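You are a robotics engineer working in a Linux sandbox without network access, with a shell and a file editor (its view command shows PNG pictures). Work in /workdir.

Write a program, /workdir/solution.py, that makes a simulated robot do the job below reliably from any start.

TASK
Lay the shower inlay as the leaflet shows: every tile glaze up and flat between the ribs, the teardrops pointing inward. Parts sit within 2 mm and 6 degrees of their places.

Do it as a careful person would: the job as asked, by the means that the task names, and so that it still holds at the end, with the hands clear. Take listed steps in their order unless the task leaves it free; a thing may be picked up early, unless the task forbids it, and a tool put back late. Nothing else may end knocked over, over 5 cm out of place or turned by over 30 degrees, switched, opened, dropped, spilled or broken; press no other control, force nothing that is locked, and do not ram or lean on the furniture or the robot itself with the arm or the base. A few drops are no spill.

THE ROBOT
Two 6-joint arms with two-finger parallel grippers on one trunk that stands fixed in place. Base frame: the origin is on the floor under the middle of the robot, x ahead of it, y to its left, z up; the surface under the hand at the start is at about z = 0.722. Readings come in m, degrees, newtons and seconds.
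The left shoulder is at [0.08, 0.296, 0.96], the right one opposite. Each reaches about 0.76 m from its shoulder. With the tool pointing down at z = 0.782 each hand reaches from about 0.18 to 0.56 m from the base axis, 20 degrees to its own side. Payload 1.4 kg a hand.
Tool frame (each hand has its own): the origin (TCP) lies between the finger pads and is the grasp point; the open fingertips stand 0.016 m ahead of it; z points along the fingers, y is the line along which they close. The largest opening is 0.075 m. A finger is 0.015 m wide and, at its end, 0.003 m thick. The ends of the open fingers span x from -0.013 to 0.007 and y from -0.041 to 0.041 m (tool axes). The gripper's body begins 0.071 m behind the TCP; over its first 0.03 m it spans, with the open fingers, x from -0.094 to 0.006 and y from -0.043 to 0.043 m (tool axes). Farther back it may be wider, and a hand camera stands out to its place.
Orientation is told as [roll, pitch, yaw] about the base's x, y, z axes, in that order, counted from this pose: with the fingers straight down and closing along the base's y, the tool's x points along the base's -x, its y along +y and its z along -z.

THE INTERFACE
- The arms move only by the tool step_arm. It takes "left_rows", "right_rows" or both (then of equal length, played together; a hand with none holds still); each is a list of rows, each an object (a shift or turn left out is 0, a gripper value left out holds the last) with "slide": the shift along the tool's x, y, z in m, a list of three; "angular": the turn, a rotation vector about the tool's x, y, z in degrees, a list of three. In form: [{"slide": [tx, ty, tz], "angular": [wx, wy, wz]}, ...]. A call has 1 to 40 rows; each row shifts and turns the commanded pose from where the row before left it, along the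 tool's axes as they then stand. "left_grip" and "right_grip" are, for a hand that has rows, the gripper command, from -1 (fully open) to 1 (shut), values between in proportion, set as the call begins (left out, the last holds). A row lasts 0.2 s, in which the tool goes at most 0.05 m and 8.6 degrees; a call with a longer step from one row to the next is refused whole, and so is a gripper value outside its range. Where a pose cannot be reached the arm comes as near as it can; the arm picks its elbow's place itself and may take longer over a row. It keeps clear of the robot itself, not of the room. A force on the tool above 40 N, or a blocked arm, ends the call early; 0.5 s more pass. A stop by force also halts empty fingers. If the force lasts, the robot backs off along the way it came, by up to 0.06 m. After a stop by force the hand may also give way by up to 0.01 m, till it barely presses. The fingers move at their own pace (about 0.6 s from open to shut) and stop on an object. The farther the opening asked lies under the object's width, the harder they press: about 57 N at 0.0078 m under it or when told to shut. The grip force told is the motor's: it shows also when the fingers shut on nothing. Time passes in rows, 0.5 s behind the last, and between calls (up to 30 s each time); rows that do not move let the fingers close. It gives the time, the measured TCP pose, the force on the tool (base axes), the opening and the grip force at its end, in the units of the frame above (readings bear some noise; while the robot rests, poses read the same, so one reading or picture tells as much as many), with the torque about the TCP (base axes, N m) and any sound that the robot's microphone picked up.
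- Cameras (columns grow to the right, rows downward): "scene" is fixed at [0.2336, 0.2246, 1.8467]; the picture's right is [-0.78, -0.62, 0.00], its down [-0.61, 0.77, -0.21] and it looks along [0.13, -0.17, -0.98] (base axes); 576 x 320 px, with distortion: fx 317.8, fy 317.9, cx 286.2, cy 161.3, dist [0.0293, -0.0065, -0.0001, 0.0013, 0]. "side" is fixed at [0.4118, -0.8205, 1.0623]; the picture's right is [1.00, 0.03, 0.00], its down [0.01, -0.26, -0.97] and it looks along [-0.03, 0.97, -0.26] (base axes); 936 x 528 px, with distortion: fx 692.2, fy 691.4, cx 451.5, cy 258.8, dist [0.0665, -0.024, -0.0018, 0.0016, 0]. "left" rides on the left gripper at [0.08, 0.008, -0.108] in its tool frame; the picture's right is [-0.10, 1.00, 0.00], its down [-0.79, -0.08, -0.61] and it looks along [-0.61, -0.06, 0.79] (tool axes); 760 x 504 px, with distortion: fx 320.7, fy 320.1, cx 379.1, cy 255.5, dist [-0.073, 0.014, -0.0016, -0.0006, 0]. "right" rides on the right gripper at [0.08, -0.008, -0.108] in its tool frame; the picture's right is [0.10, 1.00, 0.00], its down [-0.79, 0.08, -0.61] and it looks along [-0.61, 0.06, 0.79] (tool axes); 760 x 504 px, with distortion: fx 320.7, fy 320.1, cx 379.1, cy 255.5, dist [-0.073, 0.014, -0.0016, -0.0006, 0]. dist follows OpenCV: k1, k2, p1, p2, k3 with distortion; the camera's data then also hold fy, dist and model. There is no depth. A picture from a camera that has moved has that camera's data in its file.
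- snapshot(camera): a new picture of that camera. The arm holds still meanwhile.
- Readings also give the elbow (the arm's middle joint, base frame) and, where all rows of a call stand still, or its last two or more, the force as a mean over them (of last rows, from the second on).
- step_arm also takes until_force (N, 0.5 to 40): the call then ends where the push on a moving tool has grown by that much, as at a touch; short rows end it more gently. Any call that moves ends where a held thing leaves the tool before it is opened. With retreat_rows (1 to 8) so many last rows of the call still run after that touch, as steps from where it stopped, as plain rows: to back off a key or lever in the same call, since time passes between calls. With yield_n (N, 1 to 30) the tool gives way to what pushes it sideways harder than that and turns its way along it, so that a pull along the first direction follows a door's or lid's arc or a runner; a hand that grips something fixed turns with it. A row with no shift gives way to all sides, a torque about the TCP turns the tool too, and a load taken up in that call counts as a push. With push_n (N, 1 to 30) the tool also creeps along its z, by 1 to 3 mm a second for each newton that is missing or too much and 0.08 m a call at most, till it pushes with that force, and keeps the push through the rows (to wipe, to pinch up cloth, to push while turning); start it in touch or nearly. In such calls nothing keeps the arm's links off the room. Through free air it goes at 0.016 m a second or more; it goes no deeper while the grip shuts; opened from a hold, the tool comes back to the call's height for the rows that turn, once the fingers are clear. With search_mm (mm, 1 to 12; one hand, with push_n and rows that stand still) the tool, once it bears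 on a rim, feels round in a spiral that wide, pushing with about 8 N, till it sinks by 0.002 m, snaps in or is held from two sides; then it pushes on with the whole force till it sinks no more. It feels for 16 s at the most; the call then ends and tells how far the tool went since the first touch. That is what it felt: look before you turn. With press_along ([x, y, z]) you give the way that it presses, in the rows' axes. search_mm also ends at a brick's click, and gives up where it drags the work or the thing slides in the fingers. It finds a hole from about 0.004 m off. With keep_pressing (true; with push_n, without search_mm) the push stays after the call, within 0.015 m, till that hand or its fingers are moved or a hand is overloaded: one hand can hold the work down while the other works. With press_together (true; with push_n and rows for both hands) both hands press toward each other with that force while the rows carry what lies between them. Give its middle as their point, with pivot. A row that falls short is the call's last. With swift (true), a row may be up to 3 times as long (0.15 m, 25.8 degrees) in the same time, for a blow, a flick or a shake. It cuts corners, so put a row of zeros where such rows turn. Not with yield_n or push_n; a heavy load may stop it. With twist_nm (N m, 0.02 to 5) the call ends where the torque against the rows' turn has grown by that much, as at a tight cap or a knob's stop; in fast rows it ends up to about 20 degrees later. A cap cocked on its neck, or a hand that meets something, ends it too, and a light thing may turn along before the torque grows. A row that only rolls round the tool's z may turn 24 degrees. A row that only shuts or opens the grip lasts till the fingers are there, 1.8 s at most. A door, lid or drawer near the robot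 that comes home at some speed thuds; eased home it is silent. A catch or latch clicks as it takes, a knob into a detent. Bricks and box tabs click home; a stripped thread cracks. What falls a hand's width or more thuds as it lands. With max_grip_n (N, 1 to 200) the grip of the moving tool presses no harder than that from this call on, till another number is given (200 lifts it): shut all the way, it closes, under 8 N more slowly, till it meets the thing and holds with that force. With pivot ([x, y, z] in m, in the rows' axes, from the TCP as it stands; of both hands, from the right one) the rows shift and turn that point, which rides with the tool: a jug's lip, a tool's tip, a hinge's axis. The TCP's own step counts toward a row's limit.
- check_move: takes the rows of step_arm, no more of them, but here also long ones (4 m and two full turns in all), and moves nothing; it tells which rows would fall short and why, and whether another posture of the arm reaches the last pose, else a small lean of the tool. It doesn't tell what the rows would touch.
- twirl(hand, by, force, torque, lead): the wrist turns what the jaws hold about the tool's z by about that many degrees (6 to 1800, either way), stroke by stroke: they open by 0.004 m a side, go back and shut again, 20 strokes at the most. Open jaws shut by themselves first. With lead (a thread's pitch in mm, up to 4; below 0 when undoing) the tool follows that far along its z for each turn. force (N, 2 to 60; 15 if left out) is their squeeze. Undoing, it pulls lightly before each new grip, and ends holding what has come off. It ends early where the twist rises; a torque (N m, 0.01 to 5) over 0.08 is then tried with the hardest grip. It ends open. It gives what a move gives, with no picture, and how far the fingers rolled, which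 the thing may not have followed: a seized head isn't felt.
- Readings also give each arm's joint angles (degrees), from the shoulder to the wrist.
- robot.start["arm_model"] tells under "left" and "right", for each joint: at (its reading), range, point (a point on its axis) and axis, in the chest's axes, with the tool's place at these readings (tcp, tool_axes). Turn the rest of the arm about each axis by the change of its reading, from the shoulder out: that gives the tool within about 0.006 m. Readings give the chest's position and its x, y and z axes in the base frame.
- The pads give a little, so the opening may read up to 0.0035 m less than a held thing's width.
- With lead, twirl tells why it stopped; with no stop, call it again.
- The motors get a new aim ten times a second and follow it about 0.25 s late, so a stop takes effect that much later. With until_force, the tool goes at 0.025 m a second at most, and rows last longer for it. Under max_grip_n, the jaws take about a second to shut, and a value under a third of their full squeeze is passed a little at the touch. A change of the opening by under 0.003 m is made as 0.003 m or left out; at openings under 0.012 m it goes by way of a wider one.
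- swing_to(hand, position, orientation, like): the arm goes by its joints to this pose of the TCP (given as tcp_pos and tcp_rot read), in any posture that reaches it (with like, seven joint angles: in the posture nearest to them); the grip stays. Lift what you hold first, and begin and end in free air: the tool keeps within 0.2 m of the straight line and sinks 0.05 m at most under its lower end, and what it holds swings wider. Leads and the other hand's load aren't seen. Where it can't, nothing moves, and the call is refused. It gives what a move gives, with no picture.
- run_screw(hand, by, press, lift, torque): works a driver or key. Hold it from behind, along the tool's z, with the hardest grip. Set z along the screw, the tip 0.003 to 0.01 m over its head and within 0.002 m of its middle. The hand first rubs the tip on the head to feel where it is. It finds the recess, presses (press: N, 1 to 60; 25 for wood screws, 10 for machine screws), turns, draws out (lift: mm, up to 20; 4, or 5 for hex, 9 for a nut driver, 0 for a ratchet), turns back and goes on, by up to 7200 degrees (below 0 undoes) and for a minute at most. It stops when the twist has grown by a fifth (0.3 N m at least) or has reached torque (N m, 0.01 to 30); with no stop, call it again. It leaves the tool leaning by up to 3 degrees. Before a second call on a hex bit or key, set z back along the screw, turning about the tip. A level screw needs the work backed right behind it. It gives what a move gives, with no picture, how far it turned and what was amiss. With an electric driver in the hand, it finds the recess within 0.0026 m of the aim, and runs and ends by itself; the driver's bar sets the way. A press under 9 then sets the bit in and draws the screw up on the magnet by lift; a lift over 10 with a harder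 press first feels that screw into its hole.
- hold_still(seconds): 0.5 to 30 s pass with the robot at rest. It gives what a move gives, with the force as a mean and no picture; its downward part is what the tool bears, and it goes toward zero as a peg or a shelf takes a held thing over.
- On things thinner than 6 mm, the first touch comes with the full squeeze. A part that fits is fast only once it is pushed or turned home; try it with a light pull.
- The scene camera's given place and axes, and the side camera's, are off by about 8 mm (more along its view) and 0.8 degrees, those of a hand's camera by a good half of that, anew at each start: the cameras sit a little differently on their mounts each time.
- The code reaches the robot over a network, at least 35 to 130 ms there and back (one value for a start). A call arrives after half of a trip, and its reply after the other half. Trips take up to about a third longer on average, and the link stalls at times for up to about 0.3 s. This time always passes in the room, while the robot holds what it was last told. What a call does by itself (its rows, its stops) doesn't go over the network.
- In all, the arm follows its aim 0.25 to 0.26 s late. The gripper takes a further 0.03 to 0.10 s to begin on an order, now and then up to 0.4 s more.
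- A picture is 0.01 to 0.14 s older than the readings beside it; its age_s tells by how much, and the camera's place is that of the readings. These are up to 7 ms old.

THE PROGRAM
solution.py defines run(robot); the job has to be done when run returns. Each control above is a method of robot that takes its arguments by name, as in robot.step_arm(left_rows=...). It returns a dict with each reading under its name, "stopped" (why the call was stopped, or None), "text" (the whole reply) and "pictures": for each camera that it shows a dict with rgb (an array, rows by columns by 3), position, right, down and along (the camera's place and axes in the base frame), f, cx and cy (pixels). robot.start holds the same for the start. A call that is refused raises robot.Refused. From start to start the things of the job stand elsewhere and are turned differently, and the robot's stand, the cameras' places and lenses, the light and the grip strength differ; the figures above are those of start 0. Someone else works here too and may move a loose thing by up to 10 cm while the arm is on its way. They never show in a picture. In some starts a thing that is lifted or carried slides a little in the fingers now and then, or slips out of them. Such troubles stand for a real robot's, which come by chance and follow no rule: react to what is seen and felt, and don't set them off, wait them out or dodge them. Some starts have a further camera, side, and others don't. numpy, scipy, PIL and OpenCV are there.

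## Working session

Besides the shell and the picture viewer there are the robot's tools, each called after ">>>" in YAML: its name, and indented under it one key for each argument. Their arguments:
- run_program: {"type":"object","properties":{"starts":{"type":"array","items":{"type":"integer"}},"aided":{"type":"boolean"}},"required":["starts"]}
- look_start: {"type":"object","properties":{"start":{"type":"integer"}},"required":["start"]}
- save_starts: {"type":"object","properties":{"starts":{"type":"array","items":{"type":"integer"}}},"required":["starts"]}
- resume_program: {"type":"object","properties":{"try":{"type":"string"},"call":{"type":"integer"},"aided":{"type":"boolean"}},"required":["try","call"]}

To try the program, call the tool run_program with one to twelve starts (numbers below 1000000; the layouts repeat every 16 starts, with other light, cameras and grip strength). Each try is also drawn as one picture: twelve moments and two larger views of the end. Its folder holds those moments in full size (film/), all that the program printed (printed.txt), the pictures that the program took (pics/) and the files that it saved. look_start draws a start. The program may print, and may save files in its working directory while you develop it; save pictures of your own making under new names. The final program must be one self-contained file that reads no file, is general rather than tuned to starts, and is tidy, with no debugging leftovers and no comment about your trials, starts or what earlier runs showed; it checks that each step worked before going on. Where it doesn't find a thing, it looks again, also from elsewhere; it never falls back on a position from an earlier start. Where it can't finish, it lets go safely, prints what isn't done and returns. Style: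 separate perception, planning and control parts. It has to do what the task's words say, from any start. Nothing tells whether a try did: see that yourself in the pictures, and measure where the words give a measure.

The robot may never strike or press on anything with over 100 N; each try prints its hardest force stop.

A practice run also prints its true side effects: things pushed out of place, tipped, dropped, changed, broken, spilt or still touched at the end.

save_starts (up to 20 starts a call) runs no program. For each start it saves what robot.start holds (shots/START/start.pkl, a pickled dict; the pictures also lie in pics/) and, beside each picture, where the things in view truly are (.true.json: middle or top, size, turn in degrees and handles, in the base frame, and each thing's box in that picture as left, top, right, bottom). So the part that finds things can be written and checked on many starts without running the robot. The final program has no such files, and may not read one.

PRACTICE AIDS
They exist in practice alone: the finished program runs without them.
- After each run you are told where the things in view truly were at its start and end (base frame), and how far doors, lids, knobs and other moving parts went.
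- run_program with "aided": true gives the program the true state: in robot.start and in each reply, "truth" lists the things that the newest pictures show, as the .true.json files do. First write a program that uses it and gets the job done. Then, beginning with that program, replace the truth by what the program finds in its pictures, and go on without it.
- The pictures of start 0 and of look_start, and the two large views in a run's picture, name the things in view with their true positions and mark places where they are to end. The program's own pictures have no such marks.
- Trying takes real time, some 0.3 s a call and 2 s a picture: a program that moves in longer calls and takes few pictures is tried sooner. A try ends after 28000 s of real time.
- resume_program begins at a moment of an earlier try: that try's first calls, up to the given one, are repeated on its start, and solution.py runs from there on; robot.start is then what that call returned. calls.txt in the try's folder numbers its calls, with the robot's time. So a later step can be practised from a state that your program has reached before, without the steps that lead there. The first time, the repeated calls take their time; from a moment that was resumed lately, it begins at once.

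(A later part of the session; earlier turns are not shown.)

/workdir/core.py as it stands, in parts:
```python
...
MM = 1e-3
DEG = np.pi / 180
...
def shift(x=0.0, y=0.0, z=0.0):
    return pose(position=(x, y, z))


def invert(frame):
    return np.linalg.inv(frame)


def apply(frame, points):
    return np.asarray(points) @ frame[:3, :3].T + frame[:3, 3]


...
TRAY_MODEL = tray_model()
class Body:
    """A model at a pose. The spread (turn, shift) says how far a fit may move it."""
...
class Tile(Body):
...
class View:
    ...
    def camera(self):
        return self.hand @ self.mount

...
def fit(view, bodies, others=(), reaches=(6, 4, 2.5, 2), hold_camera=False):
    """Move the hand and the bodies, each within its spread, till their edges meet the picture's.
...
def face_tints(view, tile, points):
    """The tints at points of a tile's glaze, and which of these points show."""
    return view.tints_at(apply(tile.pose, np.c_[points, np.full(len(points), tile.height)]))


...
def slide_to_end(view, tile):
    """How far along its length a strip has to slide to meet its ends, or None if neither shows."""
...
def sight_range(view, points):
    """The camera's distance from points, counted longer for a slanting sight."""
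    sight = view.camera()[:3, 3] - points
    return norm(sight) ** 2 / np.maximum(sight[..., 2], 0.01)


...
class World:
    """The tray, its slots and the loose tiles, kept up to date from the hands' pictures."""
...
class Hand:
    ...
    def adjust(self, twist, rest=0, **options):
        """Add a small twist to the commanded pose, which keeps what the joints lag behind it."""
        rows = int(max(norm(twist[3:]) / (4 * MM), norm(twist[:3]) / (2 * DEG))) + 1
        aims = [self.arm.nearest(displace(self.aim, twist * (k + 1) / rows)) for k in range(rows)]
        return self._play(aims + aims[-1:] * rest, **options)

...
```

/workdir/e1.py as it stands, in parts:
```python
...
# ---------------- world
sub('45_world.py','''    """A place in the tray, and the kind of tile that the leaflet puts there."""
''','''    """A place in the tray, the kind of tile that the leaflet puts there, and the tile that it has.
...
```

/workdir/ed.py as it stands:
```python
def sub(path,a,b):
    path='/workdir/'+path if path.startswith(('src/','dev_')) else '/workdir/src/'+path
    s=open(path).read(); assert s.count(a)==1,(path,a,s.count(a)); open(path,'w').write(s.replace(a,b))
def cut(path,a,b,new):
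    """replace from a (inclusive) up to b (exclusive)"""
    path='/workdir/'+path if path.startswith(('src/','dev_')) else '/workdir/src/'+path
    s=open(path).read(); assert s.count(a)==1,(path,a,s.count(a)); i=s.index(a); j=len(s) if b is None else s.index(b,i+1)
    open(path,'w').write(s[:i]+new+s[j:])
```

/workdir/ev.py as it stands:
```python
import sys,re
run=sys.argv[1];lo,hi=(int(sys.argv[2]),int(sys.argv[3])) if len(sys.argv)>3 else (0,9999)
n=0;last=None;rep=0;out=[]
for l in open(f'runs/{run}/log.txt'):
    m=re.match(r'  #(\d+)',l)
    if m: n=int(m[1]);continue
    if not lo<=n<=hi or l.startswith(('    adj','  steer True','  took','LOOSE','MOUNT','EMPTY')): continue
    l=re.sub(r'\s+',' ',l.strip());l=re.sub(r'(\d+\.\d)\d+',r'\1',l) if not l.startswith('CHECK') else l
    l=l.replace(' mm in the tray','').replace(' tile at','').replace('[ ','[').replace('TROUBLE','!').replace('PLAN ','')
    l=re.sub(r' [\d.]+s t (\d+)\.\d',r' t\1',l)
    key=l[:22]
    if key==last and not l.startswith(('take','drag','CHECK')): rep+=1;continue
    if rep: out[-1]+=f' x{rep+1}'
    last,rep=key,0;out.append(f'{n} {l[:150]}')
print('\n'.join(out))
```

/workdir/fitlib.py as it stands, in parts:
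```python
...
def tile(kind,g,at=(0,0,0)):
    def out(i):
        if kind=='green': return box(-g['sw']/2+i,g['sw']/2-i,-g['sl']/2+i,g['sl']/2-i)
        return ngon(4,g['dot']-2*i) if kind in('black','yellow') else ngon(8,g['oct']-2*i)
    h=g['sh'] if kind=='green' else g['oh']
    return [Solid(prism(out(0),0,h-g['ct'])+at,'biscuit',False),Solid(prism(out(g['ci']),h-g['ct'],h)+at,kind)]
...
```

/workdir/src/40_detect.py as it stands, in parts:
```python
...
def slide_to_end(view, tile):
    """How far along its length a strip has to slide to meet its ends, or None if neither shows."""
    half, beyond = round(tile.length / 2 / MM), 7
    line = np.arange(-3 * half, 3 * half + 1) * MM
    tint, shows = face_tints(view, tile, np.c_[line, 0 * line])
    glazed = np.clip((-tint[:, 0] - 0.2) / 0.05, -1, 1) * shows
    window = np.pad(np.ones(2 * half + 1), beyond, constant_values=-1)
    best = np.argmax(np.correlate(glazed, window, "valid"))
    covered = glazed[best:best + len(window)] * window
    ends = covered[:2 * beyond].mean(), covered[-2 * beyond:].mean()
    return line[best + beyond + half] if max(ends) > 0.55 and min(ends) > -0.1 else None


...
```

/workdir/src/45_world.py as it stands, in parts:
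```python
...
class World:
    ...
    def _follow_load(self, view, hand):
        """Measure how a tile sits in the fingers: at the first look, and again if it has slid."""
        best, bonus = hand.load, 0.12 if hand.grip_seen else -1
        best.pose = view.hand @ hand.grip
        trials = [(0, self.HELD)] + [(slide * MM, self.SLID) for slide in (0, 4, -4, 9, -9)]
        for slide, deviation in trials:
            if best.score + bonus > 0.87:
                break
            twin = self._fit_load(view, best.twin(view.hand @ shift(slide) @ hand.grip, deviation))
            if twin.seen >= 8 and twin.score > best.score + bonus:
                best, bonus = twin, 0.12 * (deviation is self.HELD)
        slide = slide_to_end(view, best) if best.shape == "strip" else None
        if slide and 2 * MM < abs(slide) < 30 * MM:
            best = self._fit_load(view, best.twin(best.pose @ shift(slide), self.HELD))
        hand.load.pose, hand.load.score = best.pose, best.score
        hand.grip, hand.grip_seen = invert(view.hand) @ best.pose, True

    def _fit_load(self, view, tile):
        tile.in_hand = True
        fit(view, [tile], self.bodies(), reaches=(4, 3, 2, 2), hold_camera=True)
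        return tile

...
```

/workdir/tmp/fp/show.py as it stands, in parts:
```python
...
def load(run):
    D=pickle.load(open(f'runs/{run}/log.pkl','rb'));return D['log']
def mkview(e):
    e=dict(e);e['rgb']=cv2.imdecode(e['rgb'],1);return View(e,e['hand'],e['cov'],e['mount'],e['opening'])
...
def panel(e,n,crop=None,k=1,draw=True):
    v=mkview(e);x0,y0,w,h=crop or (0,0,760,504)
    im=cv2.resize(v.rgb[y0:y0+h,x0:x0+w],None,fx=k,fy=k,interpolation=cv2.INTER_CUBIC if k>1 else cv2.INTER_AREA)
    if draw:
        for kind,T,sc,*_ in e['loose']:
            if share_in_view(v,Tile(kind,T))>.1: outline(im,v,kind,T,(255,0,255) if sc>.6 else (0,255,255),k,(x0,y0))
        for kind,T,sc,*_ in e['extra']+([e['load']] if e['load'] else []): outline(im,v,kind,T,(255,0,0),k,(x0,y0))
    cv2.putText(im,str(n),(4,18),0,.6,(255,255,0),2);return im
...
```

View /workdir/tmp/v.png

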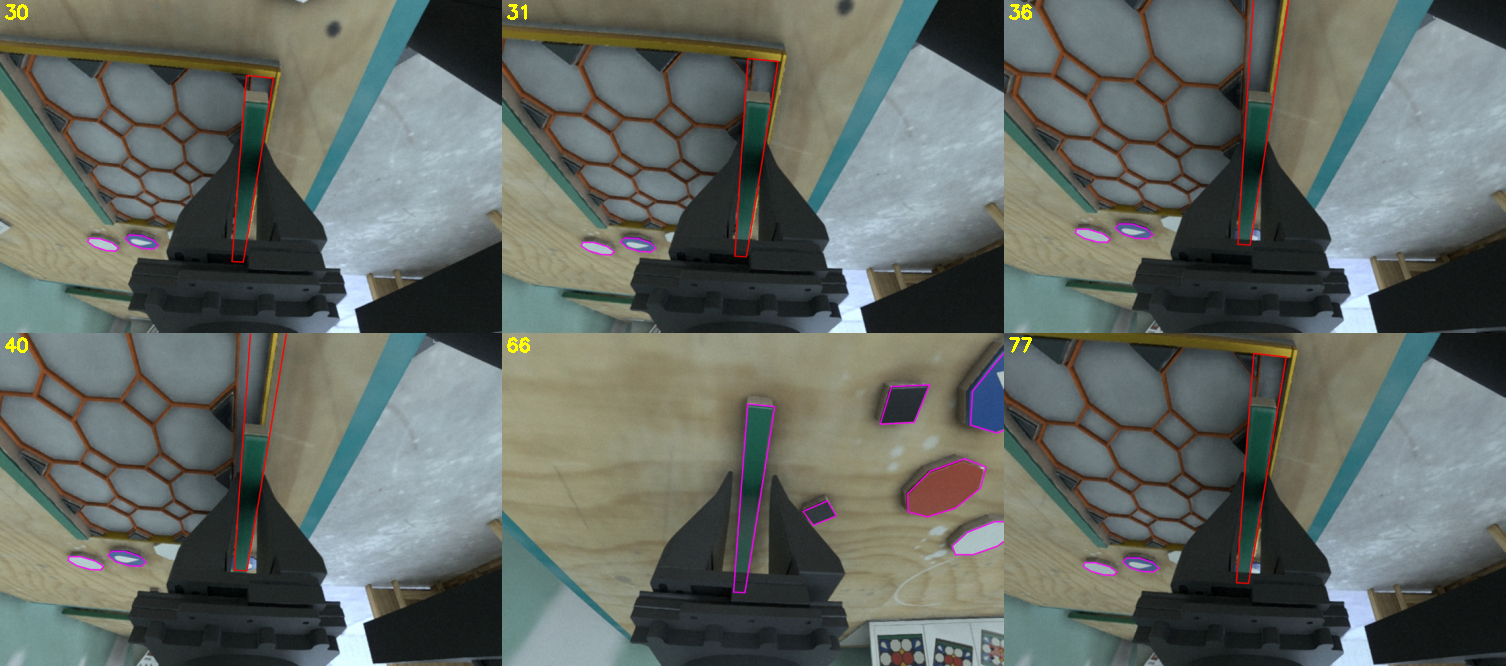

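```bash
cd /workdir && cat > d1.py <<'E'
from show import *
L=load('020_start38')
for n in (30,66,67,68):
    e=L[n];v=mkview(e)
    if not e['load']: continue
    t=Tile('green',v.hand@e['grip0'])
    line=np.arange(-140,-60,3)*MM
    tint,shows=face_tints(v,t,np.c_[line,0*line])
    print(n,'slide',slide_to_end(v,t),'wood',v.wood)
    for k in range(3): print(' ',' '.join(f'{x:5.2f}' for x in tint[:,k]))
    t.spread=World.HELD;t.in_hand=True;fit(v,[t],[Body(TRAY_MODEL,e['tray'])],reaches=(4,3,2,2),hold_camera=True);print(t.score,(invert(v.hand)@t.pose)[:3,3]/MM)
E
python d1.py
```

```text
30 slide -0.014 wood [ 0.16 -0.32  5.  ]
  -0.13 -0.14 -0.22  0.04 -0.02 -0.25 -0.26 -0.25 -0.15 -0.16 -0.62 -1.21 -1.27 -1.24 -1.15 -1.13 -1.09 -1.15 -1.32 -1.21 -1.11 -1.32 -1.16 -1.13 -1.28 -0.82 -1.11
   0.15  0.14  0.33 -0.43 -0.63  0.37  0.36  0.36  0.14  0.15  0.24  0.13  0.11  0.11  0.12  0.12  0.12  0.12  0.09  0.10  0.12  0.07  0.16  0.17  0.05  0.19  0.14
  -0.32 -0.53 -0.60 -0.69 -0.29 -0.65 -0.48 -0.43 -0.18 -0.15 -0.30 -0.58 -0.67 -0.65 -0.64 -0.69 -0.69 -0.71 -0.84 -0.81 -0.95 -1.07 -1.28 -1.39 -1.47 -1.44 -1.56
0.838154571325817 [ 79.71   0.42 -14.86]
67 slide -0.01 wood [ 0.16 -0.32  5.  ]
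  -0.15 -0.16 -0.16 -0.14 -0.18 -0.02 -0.23 -0.24 -0.15 -0.15 -0.69 -1.16 -1.09 -1.27 -1.16 -1.22 -1.17 -1.15 -1.22 -1.25 -1.12 -1.16 -1.19 -1.16 -1.14 -1.28 -1.28
   0.12  0.14  0.16  0.10  0.24 -0.65  0.37  0.38  0.20  0.15  0.22  0.12  0.10  0.12  0.13  0.12  0.11  0.12  0.11  0.08  0.13  0.10  0.13  0.10  0.12  0.15  0.06
  -0.29 -0.28 -0.34 -0.63 -0.62 -0.23 -0.72 -0.63 -0.29 -0.24 -0.32 -0.55 -0.51 -0.63 -0.59 -0.64 -0.65 -0.64 -0.68 -0.72 -0.73 -0.78 -0.82 -0.85 -0.97 -1.17 -1.31
0.9403556132710528 [ 63.35   0.04 -13.95]
68 slide -0.007 wood [ 0.16 -0.32  5.  ]
  -0.14 -0.14 -0.16 -0.13 -0.14  0.00 -0.03 -0.34 -0.28 -0.28 -0.24 -0.24 -0.13 -0.61 -1.13 -1.12 -1.22 -1.20 -1.24 -1.07 -1.22 -1.15 -1.15 -1.22 -1.28 -1.18 -1.21
   0.14  0.14  0.13  0.15  0.13 -0.11 -0.62  0.34  0.32  0.38  0.37  0.33  0.17  0.23  0.14  0.10  0.12  0.13  0.12  0.12  0.11  0.11  0.09  0.11  0.10  0.10  0.11
  -0.28 -0.29 -0.23 -0.40 -0.59 -0.84 -0.04 -0.64 -0.57 -0.51 -0.48 -0.55 -0.37 -0.27 -0.53 -0.51 -0.57 -0.59 -0.62 -0.62 -0.68 -0.67 -0.64 -0.68 -0.78 -0.79 -0.81
0.5627874866407433 [ 52.88   0.09 -12.68]
```

```bash
cd /workdir && ls runs | tail -42 | tr '\n' ' '; cat > d2.py <<'E'
from show import *
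import glob,os
for run in sorted(glob.glob('runs/019*')+glob.glob('runs/020*')+glob.glob('runs/018*')):
    run=os.path.basename(run)
    if run=='020_start38' or not os.path.exists(f'runs/{run}/log.pkl'): continue
    L=load(run);ins=[];outs=[];tab=[];meds=[]
    for n,e in enumerate(L[:70]):
        if e['load'] and e['load'][0]=='green':
            v=mkview(e);T=e['load'][1];end=np.sign((invert(T)@v.camera())[0,3]);t=Tile('green',T)
            for lst,rng in ((ins,np.arange(85,109)),(outs,np.arange(118,140))):
                tint,sh=face_tints(v,t,np.c_[end*rng*MM,0*rng]);lst.append(np.percentile(tint[:,0],80 if lst is ins else 25))
        elif n<25:
            v=mkview(e)
            for k,T,sc,*_ in e['loose']:
                if k=='green' and sc>.8:
                    for end in (-1,1):
                        rng=np.arange(85,109);tint,sh=face_tints(v,Tile('green',T),np.c_[end*rng*MM,0*rng])
                        if sh.all() and sight_range(v,T[:3,3])<.5: tab.append(np.percentile(tint[:,0],80))
    if ins: print(run[1:3]+run[9:],'in',np.percentile(ins,[5,50,95,100]),'out',np.percentile(outs,[0,5,50]),'table',np.percentile(tab,[50,90,100]))
E
python d2.py
```

```text
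010_start2 010_start5 010_start8 011_start2 011_start5 011_start8 012_start1 012_start10 012_start13 012_start6 012_start8 013_start6 014_start6 015_start6 016_start13 016_start6 016_start8 017_start0 017_start1 017_start11 017_start3 017_start6 017_start9 018_start9 019_start12 019_start2 019_start3 019_start4 019_start7 019_start9 020_start30 020_start31 020_start32 020_start33 020_start34 020_start35 020_start36 020_start37 020_start38 020_start39 020_start40 020_start41 1912 in [-0.71 -0.6  -0.56 -0.55] out [-0.01 -0.01  0.01] table [-0.58 -0.51 -0.47]
192 in [-0.85 -0.77 -0.51 -0.42] out [-0.08 -0.02  0.02] table [-0.66 -0.54 -0.53]
193 in [-0.93 -0.88 -0.44 -0.42] out [-0.12 -0.12 -0.01] table [-0.62 -0.51  0.01]
197 in [-0.24 -0.23 -0.21 -0.21] out [-0.02 -0.02 -0.02] table [-0.59 -0.51 -0.5 ]
199 in [-0.86 -0.02  0.01  0.02] out [-0.12 -0.04 -0.02] table [-0.67 -0.54 -0.52]
2030 in [-0.42 -0.28 -0.19 -0.18] out [-0.11 -0.08 -0.03] table [-0.65 -0.53 -0.49]
2031 in [-0.96 -0.23 -0.22 -0.22] out [-0.12 -0.1  -0.03] table [-0.66 -0.53 -0.51]
2032 in [-0.97 -0.94 -0.35 -0.35] out [-0.09 -0.06 -0.02] table [-0.6  -0.56 -0.48]
2033 in [-0.71 -0.3  -0.16 -0.16] out [-0.13 -0.12 -0.05] table [-0.68 -0.6  -0.52]
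2034 in [-0.75 -0.72 -0.63 -0.63] out [-0.02 -0.01 -0.  ] table [-0.64 -0.56 -0.5 ]
2035 in [-0.93 -0.91 -0.67 -0.66] out [-0.12 -0.09  0.  ] table [-0.61 -0.54 -0.53]
2036 in [-0.68 -0.57 -0.26 -0.24] out [-0.01 -0.01 -0.  ] table [-0.62 -0.49 -0.38]
2037 in [-0.99 -0.9  -0.59 -0.58] out [-0.12 -0.1  -0.07] table [-0.82 -0.54 -0.51]
2039 in [-0.29 -0.26 -0.23 -0.17] out [-0.11 -0.11 -0.05] table [-0.65 -0.51 -0.44]
2040 in [-0.93 -0.9  -0.16 -0.16] out [-0.1  -0.09  0.01] table [-0.67 -0.66 -0.65]
2041 in [-0.62 -0.56 -0.42 -0.42] out [-0.   -0.    0.02] table [-0.62 -0.57 -0.53]
```

```bash
cd /workdir && python c4.py 30:31,38 31:41,47 39:26,31 32:32 35:31
```

```text
Traceback (most recent call last):
  File "/workdir/c4.py", line 7, in <module>
    e=L[n];v=mkview(e);T=e['load'][1];end=np.sign((invert(T)@v.camera())[0,3])
                         ~~~~~~~~~^^^
TypeError: 'NoneType' object is not subscriptable
```

View /workdir/tmp/v.png

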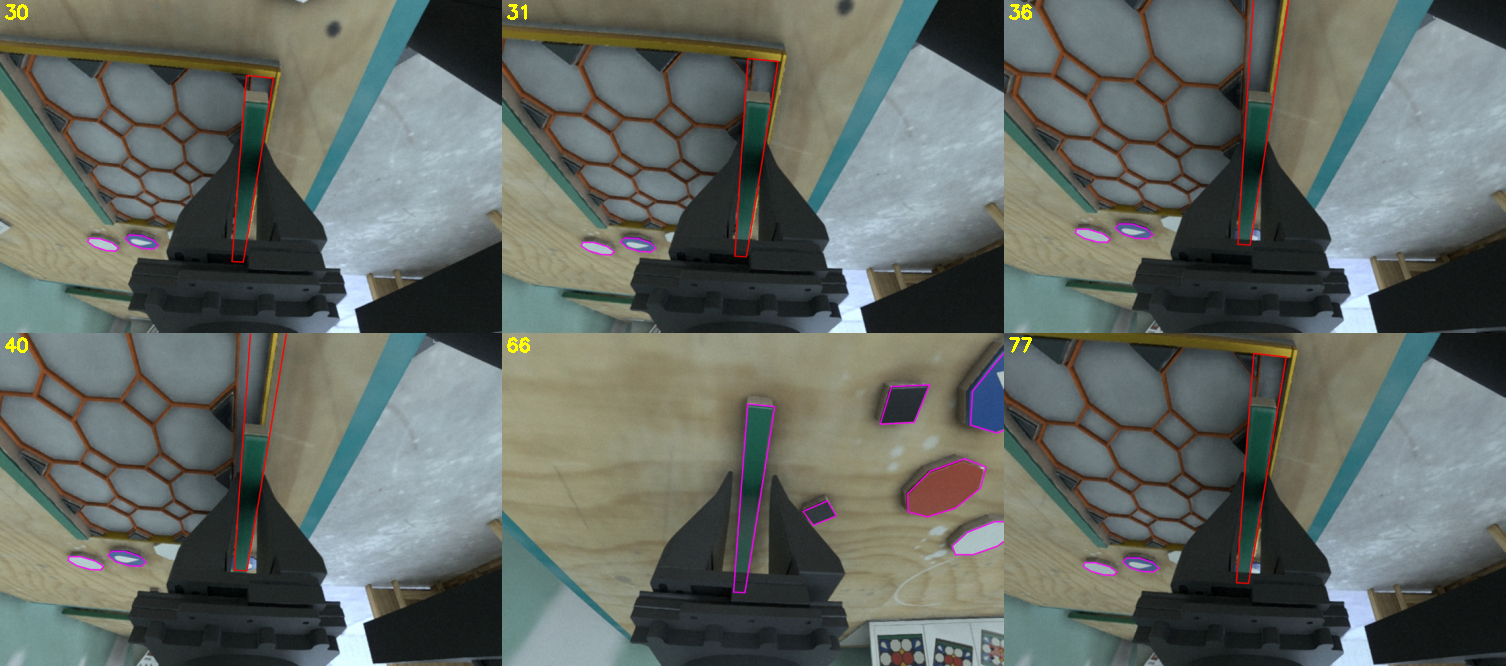

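```bash
cd /workdir && python c4.py 30:34,38 31:44,47 39:29,31 32:32 35:31
```

```text
(no output)
```

View /workdir/tmp/v.png

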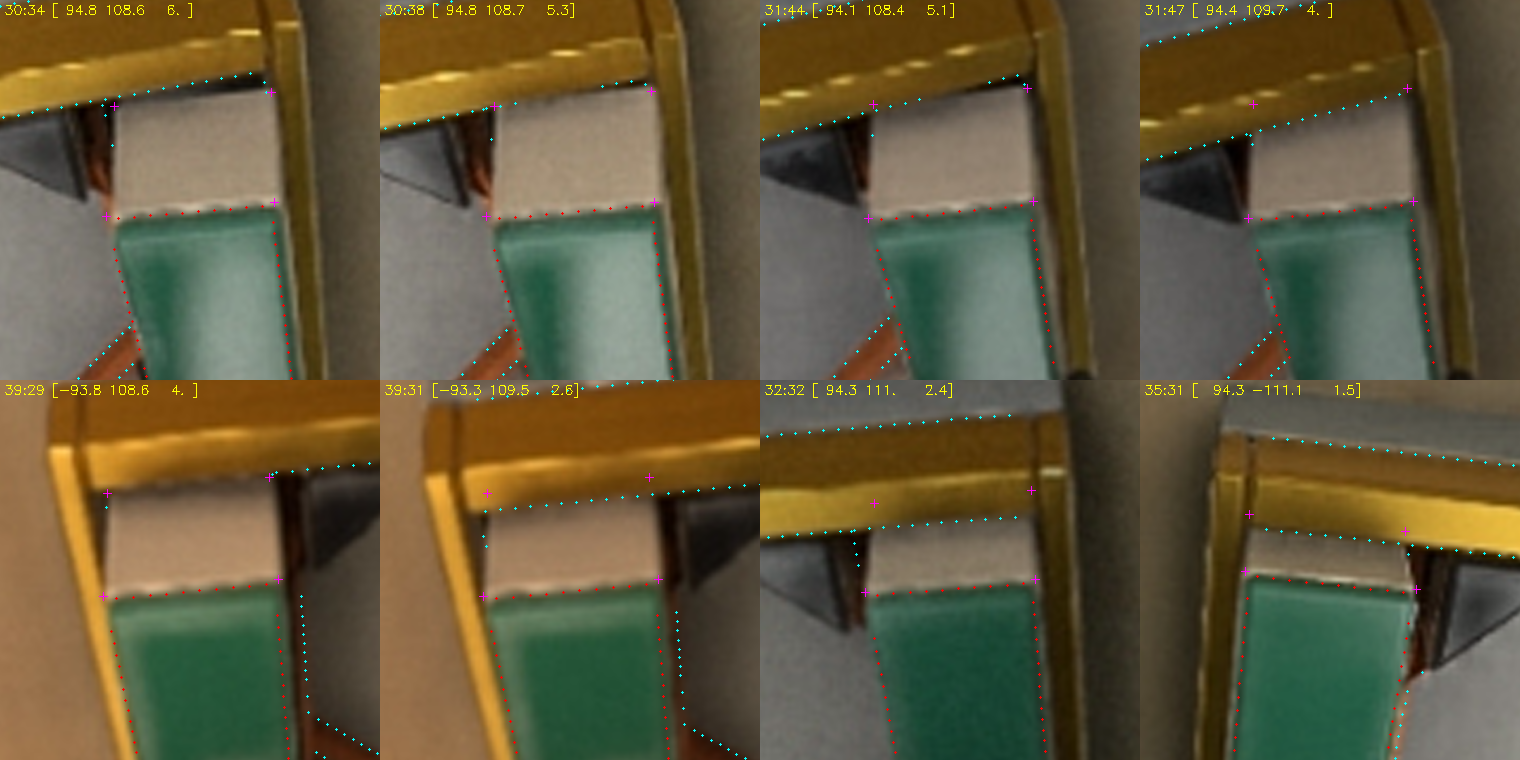

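```bash
cd /workdir && cp -r src src_020 && cat > d3.py <<'E'
from show import *
import glob,os,core
def variant(view,tile,mode):
    half, beyond = round(tile.length / 2 / MM), 7
    line = np.arange(-3 * half, 3 * half + 1) * MM
    tint, shows = face_tints(view, tile, np.c_[line, 0 * line])
    g=-tint[:,0]-0.2
    if mode==1: g=np.minimum(g,-tint[:,0]-tint[:,1])
    if mode==2: g=np.minimum(g,-tint[:,0]-tint[:,1]+0.05)
    glazed = np.clip(g / 0.05, -1, 1) * shows
    window = np.pad(np.ones(2 * half + 1), beyond, constant_values=-1)
    best = np.argmax(np.correlate(glazed, window, "valid"))
    covered = glazed[best:best + len(window)] * window
    ends = covered[:2 * beyond].mean(), covered[-2 * beyond:].mean()
    return line[best + beyond + half] if max(ends) > 0.55 and min(ends) > -0.1 else None
for run in sorted(glob.glob('runs/019*')+glob.glob('runs/020*')):
    run=os.path.basename(run)
    if not os.path.exists(f'runs/{run}/log.pkl'): continue
    L=load(run);H=[];Tb=[];g=None
    for n,e in enumerate(L[:130 if run.endswith('38') else 70]):
        if e['load'] and e['load'][0]=='green':
            v=mkview(e);T=e['load'][1]
            if run.endswith('38'):
                if g is None: g=e['grip0']
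                T=v.hand@g
            H.append([variant(v,Tile('green',T),m) for m in range(3)])
        else:
            g=None
            if n<25:
                v=mkview(e)
                for k,T,sc,*_ in e['loose']:
                    if k=='green' and sc>.8 and sight_range(v,T[:3,3])<.6: Tb.append([variant(v,Tile('green',T),m) for m in range(3)])
    def f(A):
        A=np.array(A,float)/MM
        return ' '.join(f'[{(abs(a)<=2.01).sum()} ok {np.isnan(a).sum()} no {(abs(a)>2.01).sum()} BAD]' for a in A.T)
    if H: print(run[1:3]+run[9:],'held',f(H),'| table',f(Tb))
E
python d3.py
```

```text
1912 held [17 ok 0 no 0 BAD] [17 ok 0 no 0 BAD] [17 ok 0 no 0 BAD] | table [11 ok 2 no 0 BAD] [11 ok 2 no 0 BAD] [11 ok 2 no 0 BAD]
192 held [36 ok 0 no 0 BAD] [36 ok 0 no 0 BAD] [36 ok 0 no 0 BAD] | table [12 ok 3 no 0 BAD] [12 ok 3 no 0 BAD] [12 ok 3 no 0 BAD]
193 held [35 ok 0 no 0 BAD] [35 ok 0 no 0 BAD] [35 ok 0 no 0 BAD] | table [17 ok 3 no 0 BAD] [17 ok 3 no 0 BAD] [17 ok 3 no 0 BAD]
197 held [3 ok 0 no 0 BAD] [3 ok 0 no 0 BAD] [3 ok 0 no 0 BAD] | table [13 ok 3 no 0 BAD] [13 ok 3 no 0 BAD] [13 ok 3 no 0 BAD]
199 held [4 ok 0 no 22 BAD] [4 ok 0 no 22 BAD] [4 ok 0 no 22 BAD] | table [16 ok 5 no 0 BAD] [16 ok 5 no 0 BAD] [16 ok 5 no 0 BAD]
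2030 held [45 ok 0 no 0 BAD] [44 ok 1 no 0 BAD] [45 ok 0 no 0 BAD] | table [14 ok 1 no 1 BAD] [14 ok 1 no 1 BAD] [14 ok 1 no 1 BAD]
2031 held [36 ok 0 no 0 BAD] [36 ok 0 no 0 BAD] [36 ok 0 no 0 BAD] | table [12 ok 1 no 0 BAD] [12 ok 1 no 0 BAD] [12 ok 1 no 0 BAD]
2032 held [18 ok 0 no 0 BAD] [18 ok 0 no 0 BAD] [18 ok 0 no 0 BAD] | table [12 ok 2 no 0 BAD] [12 ok 2 no 0 BAD] [12 ok 2 no 0 BAD]
2033 held [22 ok 2 no 2 BAD] [21 ok 3 no 2 BAD] [22 ok 2 no 2 BAD] | table [8 ok 0 no 0 BAD] [8 ok 0 no 0 BAD] [8 ok 0 no 0 BAD]
2034 held [14 ok 0 no 0 BAD] [14 ok 0 no 0 BAD] [14 ok 0 no 0 BAD] | table [12 ok 2 no 0 BAD] [12 ok 2 no 0 BAD] [12 ok 2 no 0 BAD]
2035 held [21 ok 0 no 0 BAD] [21 ok 0 no 0 BAD] [21 ok 0 no 0 BAD] | table [11 ok 1 no 0 BAD] [11 ok 1 no 0 BAD] [11 ok 1 no 0 BAD]
2036 held [14 ok 0 no 0 BAD] [14 ok 0 no 0 BAD] [14 ok 0 no 0 BAD] | table [10 ok 5 no 0 BAD] [10 ok 5 no 0 BAD] [10 ok 5 no 0 BAD]
2037 held [23 ok 0 no 0 BAD] [23 ok 0 no 0 BAD] [23 ok 0 no 0 BAD] | table [7 ok 0 no 0 BAD] [7 ok 0 no 0 BAD] [7 ok 0 no 0 BAD]
2038 held [10 ok 60 no 29 BAD] [80 ok 5 no 14 BAD] [77 ok 9 no 13 BAD] | table [4 ok 6 no 0 BAD] [4 ok 6 no 0 BAD] [4 ok 6 no 0 BAD]
2039 held [43 ok 0 no 1 BAD] [34 ok 0 no 10 BAD] [43 ok 0 no 1 BAD] | table [9 ok 3 no 0 BAD] [9 ok 3 no 0 BAD] [9 ok 3 no 0 BAD]
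2040 held [19 ok 0 no 1 BAD] [19 ok 0 no 1 BAD] [19 ok 0 no 1 BAD] | table [10 ok 1 no 1 BAD] [10 ok 1 no 1 BAD] [10 ok 1 no 1 BAD]
2041 held [13 ok 0 no 0 BAD] [13 ok 0 no 0 BAD] [13 ok 0 no 0 BAD] | table [12 ok 2 no 0 BAD] [12 ok 2 no 0 BAD] [12 ok 2 no 0 BAD]
```

```bash
cd /workdir && python ev.py 019_start9 0 45 | cut -c1-140; grep -E '^  #(1[4-9]|2[0-9]|3[0-9]) ' runs/019_start9/log.txt | grep load | sed 's/  */ /g; s/d\[[^]]*\]//' | cut -c1-130 | head -12; python - <<'E'
from show import *
L=load('019_start9');print([n for n,e in enumerate(L[:70]) if e['load'] and e['load'][0]=='green'])
E
```

```text
13 TRAY 0.3 0.1 -0.6 missing set() looks 14
13 take green right 0.5 [518.9 -174.6 722. ] [89.1 -0. 0. ] grasp [-0. -5. 0.] [-51.3 0. 9.5] 27.2 green (-94, 0) t114
16 FAULT drop green [18.8 -57.7 30.6] [90.0 0.1 0.1]
16 ! injected slip
18 STRAY green [18.8 -72.3 7.9] [88.8 -1.8 -1.9] 0.9 loose 19
19 take green left 0.9 [360.0 35.6 742.3] [88.1 -1.8 -1.9] grasp [180. 5. 0.] [49.3 -0. 9.5] 27.2 green (94, 0) t161
20 ! the tile is not where it was
21 STRAY green [17.5 -114.8 9.5] [88.9 -1.5 -0.0] 0.9 loose 22
22 take green left 1.2 [358.2 -6.8 743.9] [88.2 -1.5 -0.0] grasp [180. -5. 0.] [66.3 -0. 9.5] 23.2 green (-94, 0) t180
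29 steer False z 3.0 err [-4.1 -1.4 5.9 ] [-0.0 0.6 -0.4]
29 ! the tile did not come to its place
29 FAULT drop green [-94.2 -1.3 49.2] [90.1 -1.4 -0.3]
29 ! injected slip
35 take green left 1.9 [541.4 304.2 722. ] [72.2 -0. 0. ] grasp [180. -0. 0.] [50.6 -0. 9.5] 27.2 green (94, 0) t249
38 !! play left stopped in row 12 (left hand): the held thing left the tool; the commanded pose is now the measured one [] [518.6 273.8 783.
38 ! the left hand did not get there
44 take green left 1.7 [523.1 277.1 722. ] [72.3 -0. 0. ] grasp [180. -10. 0.] [52. -0. 9.5] 27.2 green (94, 0) t336
 #26 l sure11 s2  z46.9 e117 load 0.96/72 g[66.71 0.13 -3.08][179.85 -4.5 0.01] w13.4
 #27 l sure11 s1  z36.8 e117 load 0.97/83 g[66.71 0.13 -3.08][179.85 -4.5 0.01] w13.4
 #28 l sure11 s21  z33.7 e117 load 0.80/83 g[66.71 0.13 -3.08][179.85 -4.5 0.01] w13.4
 #29 l sure11 s149 WAITED  z32.2 e118 load 0.99/83 g[68.83 0.16 -2.97][179.92 -4.28 0.02] w13.4
[26, 27, 28, 29, 48, 49, 50, 51, 52, 53, 54, 55, 56, 57, 58, 59, 60, 61, 62, 63, 64, 65, 66, 67, 68, 69]
```

```bash
cd /workdir && python - <<'E'
from show import *
ims=[]
for run,ns in (('019_start9',(47,48,52,60)),('020_start38',(104,105,112,125))):
    L=load(run)
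    for n in ns:
        ims.append(panel(L[n],n,(230,0,300,340),1.25));e=L[n]
        if e['load']: print(run,n,(e['grip0'][:3,3]/MM),(invert(e['hand'])@e['load'][1])[:3,3]/MM,e['load'][2])
cv2.imwrite('tmp/v.png',np.vstack([np.hstack(ims[i:i+4]) for i in (0,4)])[...,::-1])
E
python ev.py 019_start9 44 80 | cut -c1-140
```

```text
019_start9 48 [51.05  0.    0.24] [28.58 -0.09 -3.5 ] 0.43290620282722925
019_start9 52 [19.12  0.19 -3.2 ] [19.12  0.19 -3.2 ] 0.6817463636334503
019_start9 60 [19.12  0.19 -3.2 ] [19.12  0.19 -3.2 ] 0.7120587268981141
020_start38 105 [ 61.69   0.   -14.66] [ 61.62   0.22 -14.49] 0.9323120553001049
020_start38 112 [ 29.55  -0.22 -10.71] [ 29.55  -0.22 -10.71] 0.835544453677739
020_start38 125 [ 34.94   0.05 -11.14] [ 34.94   0.05 -11.14] 0.8854479904866921
44 take green left 1.7 [523.1 277.1 722. ] [72.3 -0. 0. ] grasp [180. -10. 0.] [52. -0. 9.5] 27.2 green (94, 0) t336
55 steer False z 1.2 err [0.4 0.6 7.3] [0.1 -0.5 0.2]
55 ! the tile did not come to its place
62 steer False z 3.0 err [9.8 -0.0 5.4] [0.0 1.9 -0.1]
62 ! the tile did not come to its place
67 steer False z 3.0 err [-0.0 -0.2 3. ] [-0.2 0.5 -0.3]
67 ! the tile did not come to its place
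78 take green left 0.5 [501.1 127.0 722. ] [89.3 -0. 0. ] grasp [180. -5. 0.] [51.3 -0. 9.5] 27.2 green (-94, 0) t472
```

View /workdir/tmp/v.png

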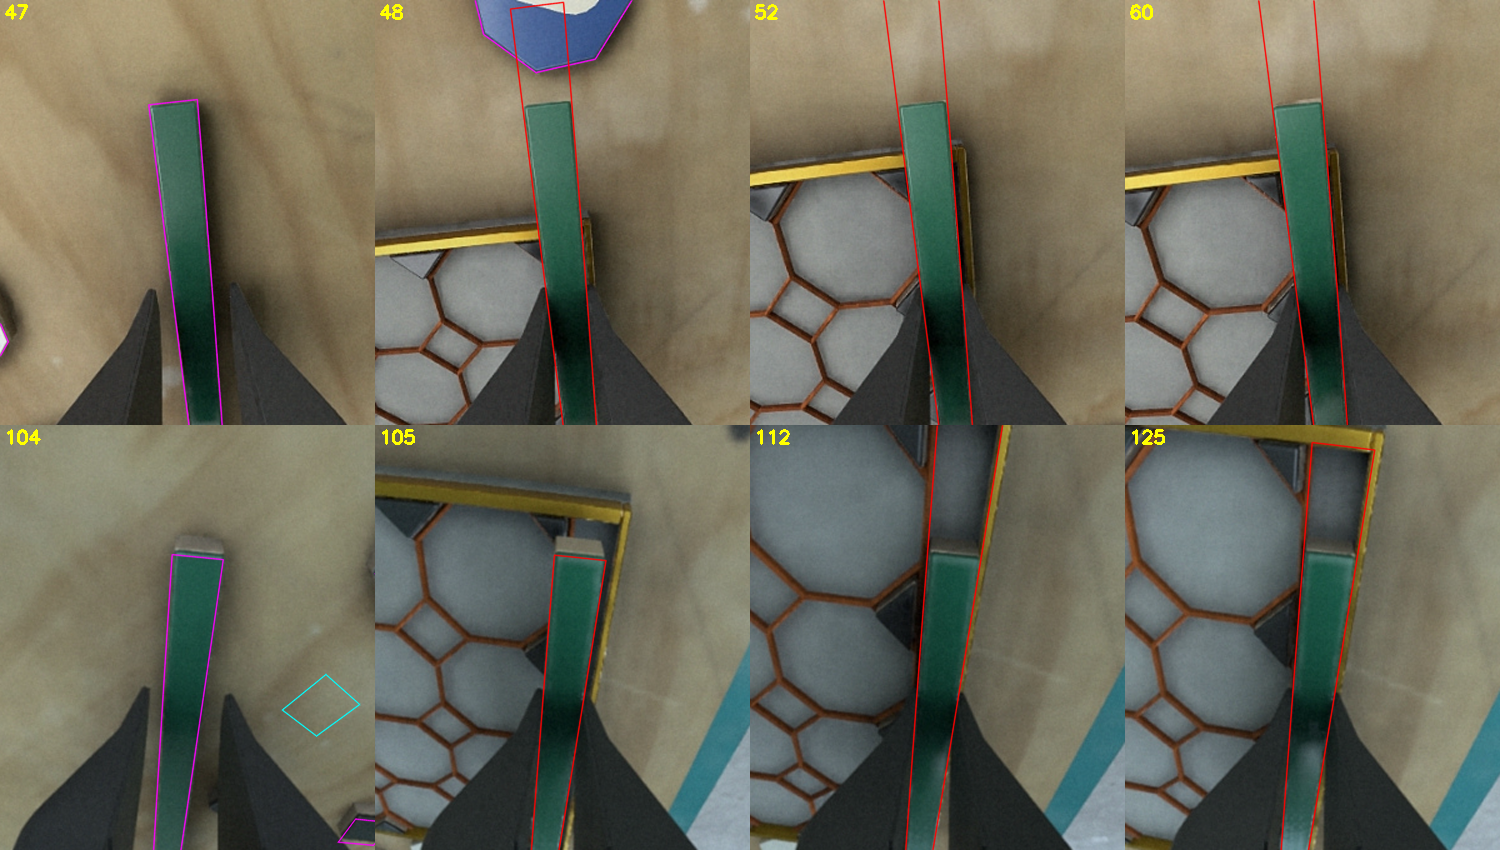

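```bash
cd /workdir && python - <<'E'
from ed import *
sub('40_detect.py','''    glazed = np.clip((-tint[:, 0] - 0.2) / 0.05, -1, 1) * shows
''','''    glazed = np.clip((np.minimum(-0.2, 0.05 - tint[:, 1]) - tint[:, 0]) / 0.05, -1, 1) * shows
''')
sub('45_world.py','''        if slide and 2 * MM < abs(slide) < 30 * MM:
            best = self._fit_load(view, best.twin(best.pose @ shift(slide), self.HELD))
''','''        if slide and abs(slide) > 2 * MM:
            twin = self._fit_load(view, best.twin(best.pose @ shift(slide), self.HELD))
            best = twin if twin.score > best.score + 0.03 else best
''')
E
python build.py; cat > d4.py <<'E'
# replay of the in-hand tracking of strips
from show import *
import glob,os,types
runs=sys.argv[1].split(',') if len(sys.argv)>1 else [os.path.basename(r) for r in sorted(glob.glob('runs/019*')+glob.glob('runs/020*'))]
push=float(sys.argv[2]) if len(sys.argv)>2 else 0
for run in runs:
    if not os.path.exists(f'runs/{run}/log.pkl'): continue
    L=load(run);H=None;line=''
    for n,e in enumerate(L[:130 if run.endswith('38') else 70]+[dict(load=None)]):
        if e['load'] and e['load'][0]=='green':
            v=mkview(e);W=World();W.tray=Body(TRAY_MODEL,e['tray'])
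            if H is None:
                H=types.SimpleNamespace(grip=e['grip0']@shift(push*MM),grip_seen=False,load=Tile('green',np.eye(4)));H.load.in_hand=True;line=f'{run[1:3]}{run[9:]}:{n} {e["grip0"][0,3]/MM:.0f}>';xs=[];sc=[]
            H.load.pose=v.hand@H.grip;fit(v,[H.load],[W.tray],reaches=(7,5,3,2),hold_camera=True)
            W._follow_load(v,H);x=round(H.grip[0,3]/MM);sc.append(H.load.score)
            if not xs or abs(x-xs[-1])>1: xs.append(x)
        elif H: print(line,xs,f'sc {min(sc):.2f} {np.median(sc):.2f}',end=' | ');H=None
    print()
E
python d4.py
```

```text
1912:13 52> [47, 52] sc 0.82 0.97 | 1912:29 52> [51] sc 0.81 0.85 | 
192:12 82> [83] sc 0.91 0.97 | 192:24 71> [69] sc 0.84 0.88 | 192:56 68> [68] sc 0.79 0.93 | 
193:24 53> [53] sc 0.88 0.98 | 193:37 61> [61] sc 0.78 0.85 | 193:64 55> [54] sc 0.88 0.94 | 

197:48 72> [74] sc 0.89 0.89 | 
199:26 67> [67, 69] sc 0.80 0.96 | 199:48 51> [52] sc 0.76 0.90 | 
2030:19 56> [54] sc 0.80 0.87 | 2030:32 66> [73] sc 0.79 0.95 | 
2031:18 63> [63] sc 0.89 0.94 | 2031:42 69> [71] sc 0.79 0.84 | 
2032:16 54> [54] sc 0.82 0.90 | 2032:27 75> [78] sc 0.75 0.83 | 
2033:14 50> [50] sc 0.80 0.92 | 2033:33 60> [64] sc 1.00 1.00 | 2033:41 68> [68] sc 0.77 0.88 | 
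2034:15 52> [51] sc 0.76 0.93 | 2034:25 49> [49] sc 0.79 0.94 | 
2035:17 51> [51] sc 0.92 0.98 | 2035:26 62> [62] sc 0.79 0.89 | 
2036:12 51> [51] sc 0.87 0.94 | 2036:23 77> [78] sc 0.94 0.97 | 2036:29 50> [51] sc 0.76 0.80 | 
2037:13 60> [59, 57] sc 0.81 0.94 | 2037:34 72> [76, 73] sc 0.79 0.86 | 
2038:12 83> [83] sc 0.80 0.91 | 2038:30 79> [80, 76, 79, 76] sc 0.81 0.95 | 2038:67 63> [63] sc 0.76 0.96 | 2038:105 62> [62] sc 0.85 0.98 | 
2039:26 72> [75] sc 0.75 0.90 | 
2040:14 67> [72] sc 0.86 0.93 | 2040:20 50> [50] sc 0.89 0.93 | 2040:42 64> [64] sc 0.80 0.84 | 
2041:16 53> [52] sc 0.93 0.99 | 2041:26 51> [51] sc 0.83 0.95 | 
```

```bash
cd /workdir && cat > d5.py <<'E'
# replay: est. y of the near end at a look in contact, for several first-look priors
from show import *
import types
C={30:(23,38),31:(24,47),32:(20,32),33:(19,45),34:(18,31),35:(20,31),36:(17,32),37:(20,39),38:(16,),39:(31,),40:(24,47),41:(20,29)}
def chain(views,es,first):
    e=es[0];W=World();W.tray=Body(TRAY_MODEL,e['tray'])
    H=types.SimpleNamespace(grip=e['grip0'],grip_seen=False,load=Tile('green',np.eye(4)));H.load.in_hand=True
    for k,v in enumerate(views):
        if k==0 and first is not None:
            t=Tile('green',v.hand@H.grip,np.r_[0.2*DEG,0.4*DEG,0.3*DEG,first[0]*MM,.3*MM,first[1]*MM])
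            fit(v,[t],[W.tray],reaches=(9,6,4,3,2,2),hold_camera=True);H.grip=invert(v.hand)@t.pose
        H.load.pose=v.hand@H.grip;fit(v,[H.load],[W.tray],reaches=(7,5,3,2),hold_camera=True)
        W._follow_load(v,H)
    end=np.sign(invert(H.grip)[0,3]);r=apply(invert(e['tray'])@H.load.pose,(end*.1125,0,0))/MM
    return abs(r[1])-113,r[2]
F=[None,(2,1),(2,2),(1,2),(1,3),(.5,3)];R=[]
for s,ns in C.items():
    L=load(f'020_start{s}')
    for n in ns:
        k=n
        while L[k-1]['load']: k-=1
        es=L[k:n+1];views=[mkview(e) for e in es];g=es[0]['grip0']
        cam=invert(g)@es[0]['mount'];end=np.sign(invert(g)[0,3]);slant=(cam[0,3]*end-.1125)/(cam[2,3]-.014)
        r=[chain(views,es,f) for f in F];R.append([x[0] for x in r])
        print(f'{s}:{n} slant{slant:+.2f}',' '.join(f'({y:+.1f} {z:4.1f})' for y,z in r))
R=np.array(R);print(R.mean(0),R.std(0),R.min(0),R.max(0))
E
python d5.py
```

```text
30:23 slant-0.16 (+0.5  1.8) (+0.6  2.4) (+0.4  3.5) (+0.4  3.7) (+0.3  4.2) (+0.3  4.6)
30:38 slant+0.82 (-4.3  5.0) (-3.8  5.4) (-3.7  5.6) (-3.7  5.6) (-3.6  5.7) (-3.6  5.7)
31:24 slant+0.36 (-1.4  4.1) (-1.1  4.6) (-0.8  5.2) (-0.9  5.1) (-0.8  5.4) (-1.0  5.0)
31:47 slant+0.94 (-3.3  4.0) (-2.1  5.0) (-0.9  6.0) (-0.8  6.1) (-0.6  6.3) (-0.6  6.3)
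32:20 slant-0.13 (-0.1  0.6) (-0.0 -1.1) (+0.1 -2.3) (+0.0 -2.2) (+0.1 -2.8) (+0.1 -2.4)
32:32 slant+0.61 (-2.0  2.4) (-1.0  3.6) (+0.1  5.2) (+0.3  5.5) (+0.6  5.8) (+0.7  6.0)
33:19 slant+0.09 (-1.1  1.4) (-0.7  3.3) (-0.4  4.6) (-0.4  4.6) (-0.2  5.8) (-0.2  5.8)
33:45 slant+0.91 (-0.4  5.3) (+0.9  6.5) (+1.5  7.1) (+1.1  6.7) (+1.2  6.9) (+0.8  6.5)
34:18 slant+0.01 (-0.2  1.1) (-0.0  2.3) (+0.0  3.3) (+0.0  3.2) (+0.0  3.7) (-0.0  3.6)
34:31 slant+0.10 (-1.0  2.0) (-1.0  1.4) (-0.2  5.1) (-0.3  5.0) (-0.2  5.3) (-0.4  4.7)
35:20 slant+0.03 (+0.2  1.3) (+0.2  1.5) (+0.2  1.7) (+0.2  1.7) (+0.2  1.9) (+0.2  1.8)
35:31 slant+0.35 (-2.0  1.4) (-1.0  3.4) (-0.4  4.8) (-0.5  4.4) (-0.3  4.9) (-0.8  4.0)
36:17 slant-0.13 (+0.2  2.6) (+0.2  4.4) (+0.2  5.6) (+0.2  5.5) (+0.1  6.2) (+0.1  5.8)
36:32 slant+0.06 (-0.5  0.6) (-0.5  0.6) (-0.4  1.4) (-0.4  1.5) (-0.3  2.3) (-0.1  3.5)
37:20 slant+0.40 (-4.2  3.5) (-4.0  3.9) (-4.0  4.0) (-4.2  3.6) (-4.1  3.7) (-4.4  3.0)
37:39 slant+0.74 (+1.2  4.5) (+0.7  4.3) (+1.0  4.5) (+0.2  3.6) (-1.7  1.9) (-0.9  2.4)
38:16 slant+1.19 (-0.9  4.6) (-0.7  4.7) (-0.7  4.7) (-0.5  4.8) (-0.5  4.8) (-0.5  4.9)
39:31 slant+0.72 (-3.5  2.5) (-1.8  4.2) (-0.7  5.5) (-0.6  5.6) (+0.2  6.5) (+0.3  6.6)
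40:24 slant+0.09 (-0.5  3.7) (-0.4  4.5) (-0.3  5.0) (-0.3  5.1) (-0.2  5.4) (-0.2  5.4)
40:47 slant+0.34 (-1.6  2.3) (-0.7  4.0) (-0.3  5.0) (-0.5  4.7) (-0.3  5.1) (-0.7  4.3)
41:20 slant+0.05 (-1.1  1.6) (-0.5  1.8) (-0.4  2.1) (-0.5  1.9) (-0.4  2.0) (-0.5  1.5)
41:29 slant+0.03 (-0.4  0.7) (-0.3  1.7) (-0.0  3.8) (-0.0  3.9) (+0.0  4.5) (+0.0  4.5)
[-1.2  -0.77 -0.44 -0.5  -0.48 -0.53] [1.46 1.23 1.2  1.17 1.2  1.2 ] [-4.33 -3.99 -3.95 -4.16 -4.12 -4.44] [1.16 0.88 1.52 1.06 1.2  0.78]
```

```bash
cd /workdir && cat > d6.py <<'E'
import re,glob,numpy as np
np.set_printoptions(suppress=True,precision=1,linewidth=200)
for r in sorted(glob.glob('runs/020*')):
    txt=open(r+'/log.txt').read().split('\n');kind=None;H={};S=[];cur=[]
    for i,l in enumerate(txt):
        if l.startswith('PLAN'): kind=l.split()[1]+l.split()[2];ph='t';cur=[]
        if l.startswith('  took'): ph='p';cur=[]
        m=re.match(r'    adjust.*lag \[([^\]]*)\]',l)
        if m and kind and kind.startswith('take'):
            g=np.array(m[1].split(),float);cur.append(g)
            H.setdefault((ph,kind=='takegreen'),[]).append((np.hypot(*g[:2]),np.hypot(*(g-cur[0])[:2])))
        m=re.match(r'  #\d+ . sure11 s(\d+)',l)
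        if m: S.append(int(m[1]))
    print(r[9:],' '.join(f'{k[0]}{"G" if k[1] else ""} {np.max(v,0)}' for k,v in sorted(H.items())),'surprise',np.sort(S)[-6:])
E
python d6.py
```

```text
start30 p [3.3 0.8] pG [22.5 26.3] t [3.3 1.9] tG [5.7 4.5] surprise [307 333 419 504 670 911]
start31 p [7. 0.] pG [18.2 21.7] t [6.2 1. ] tG [3. 1.] surprise [235 260 341 356 450 453]
start32 p [3.7 2.2] pG [13.7 15.3] t [2.1 1.4] tG [0.8 0. ] surprise [11 11 12 22 28 29]
start33 p [3.1 2.3] pG [4.8 4.7] t [3.6 2.2] tG [1.5 0. ] surprise [ 7  7  8  8  9 10]
start34 p [4.2 2.6] pG [3.7 4.8] t [3.1 1.1] tG [1.5 0. ] surprise [7 7 8 9 9 9]
start35 p [3.  2.4] pG [17.4 18. ] t [3.1 0.5] tG [1.4 0. ] surprise [25 25 26 28 36 41]
start36 p [4.  3.2] pG [3.6 3.2] t [2.  1.6] tG [1.3 0. ] surprise [ 8  9 11 12 13 21]
start37 p [3.7 2. ] pG [ 6.6 11.8] t [4.  1.4] tG [3.8 1.6] surprise [ 7  7  7  8  9 14]
start38 p [8.4 5.9] pG [14.9 12.7] t [6.9 2.5] tG [7.1 1.4] surprise [18 18 18 30 37 85]
start39 p [6.  3.2] pG [16.  18.6] t [6.4 1.7] tG [2.  1.5] surprise [ 390  462  524  851  942 1473]
start40 p [4.4 2.4] pG [7.3 6.5] t [4.2 2.2] tG [1.4 0. ] surprise [ 8  9  9 14 15 16]
start41 p [3.2 2.4] pG [2.8 3.1] t [3.1 0. ] tG [1.6 0. ] surprise [ 5  6  6  7  8 12]
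```

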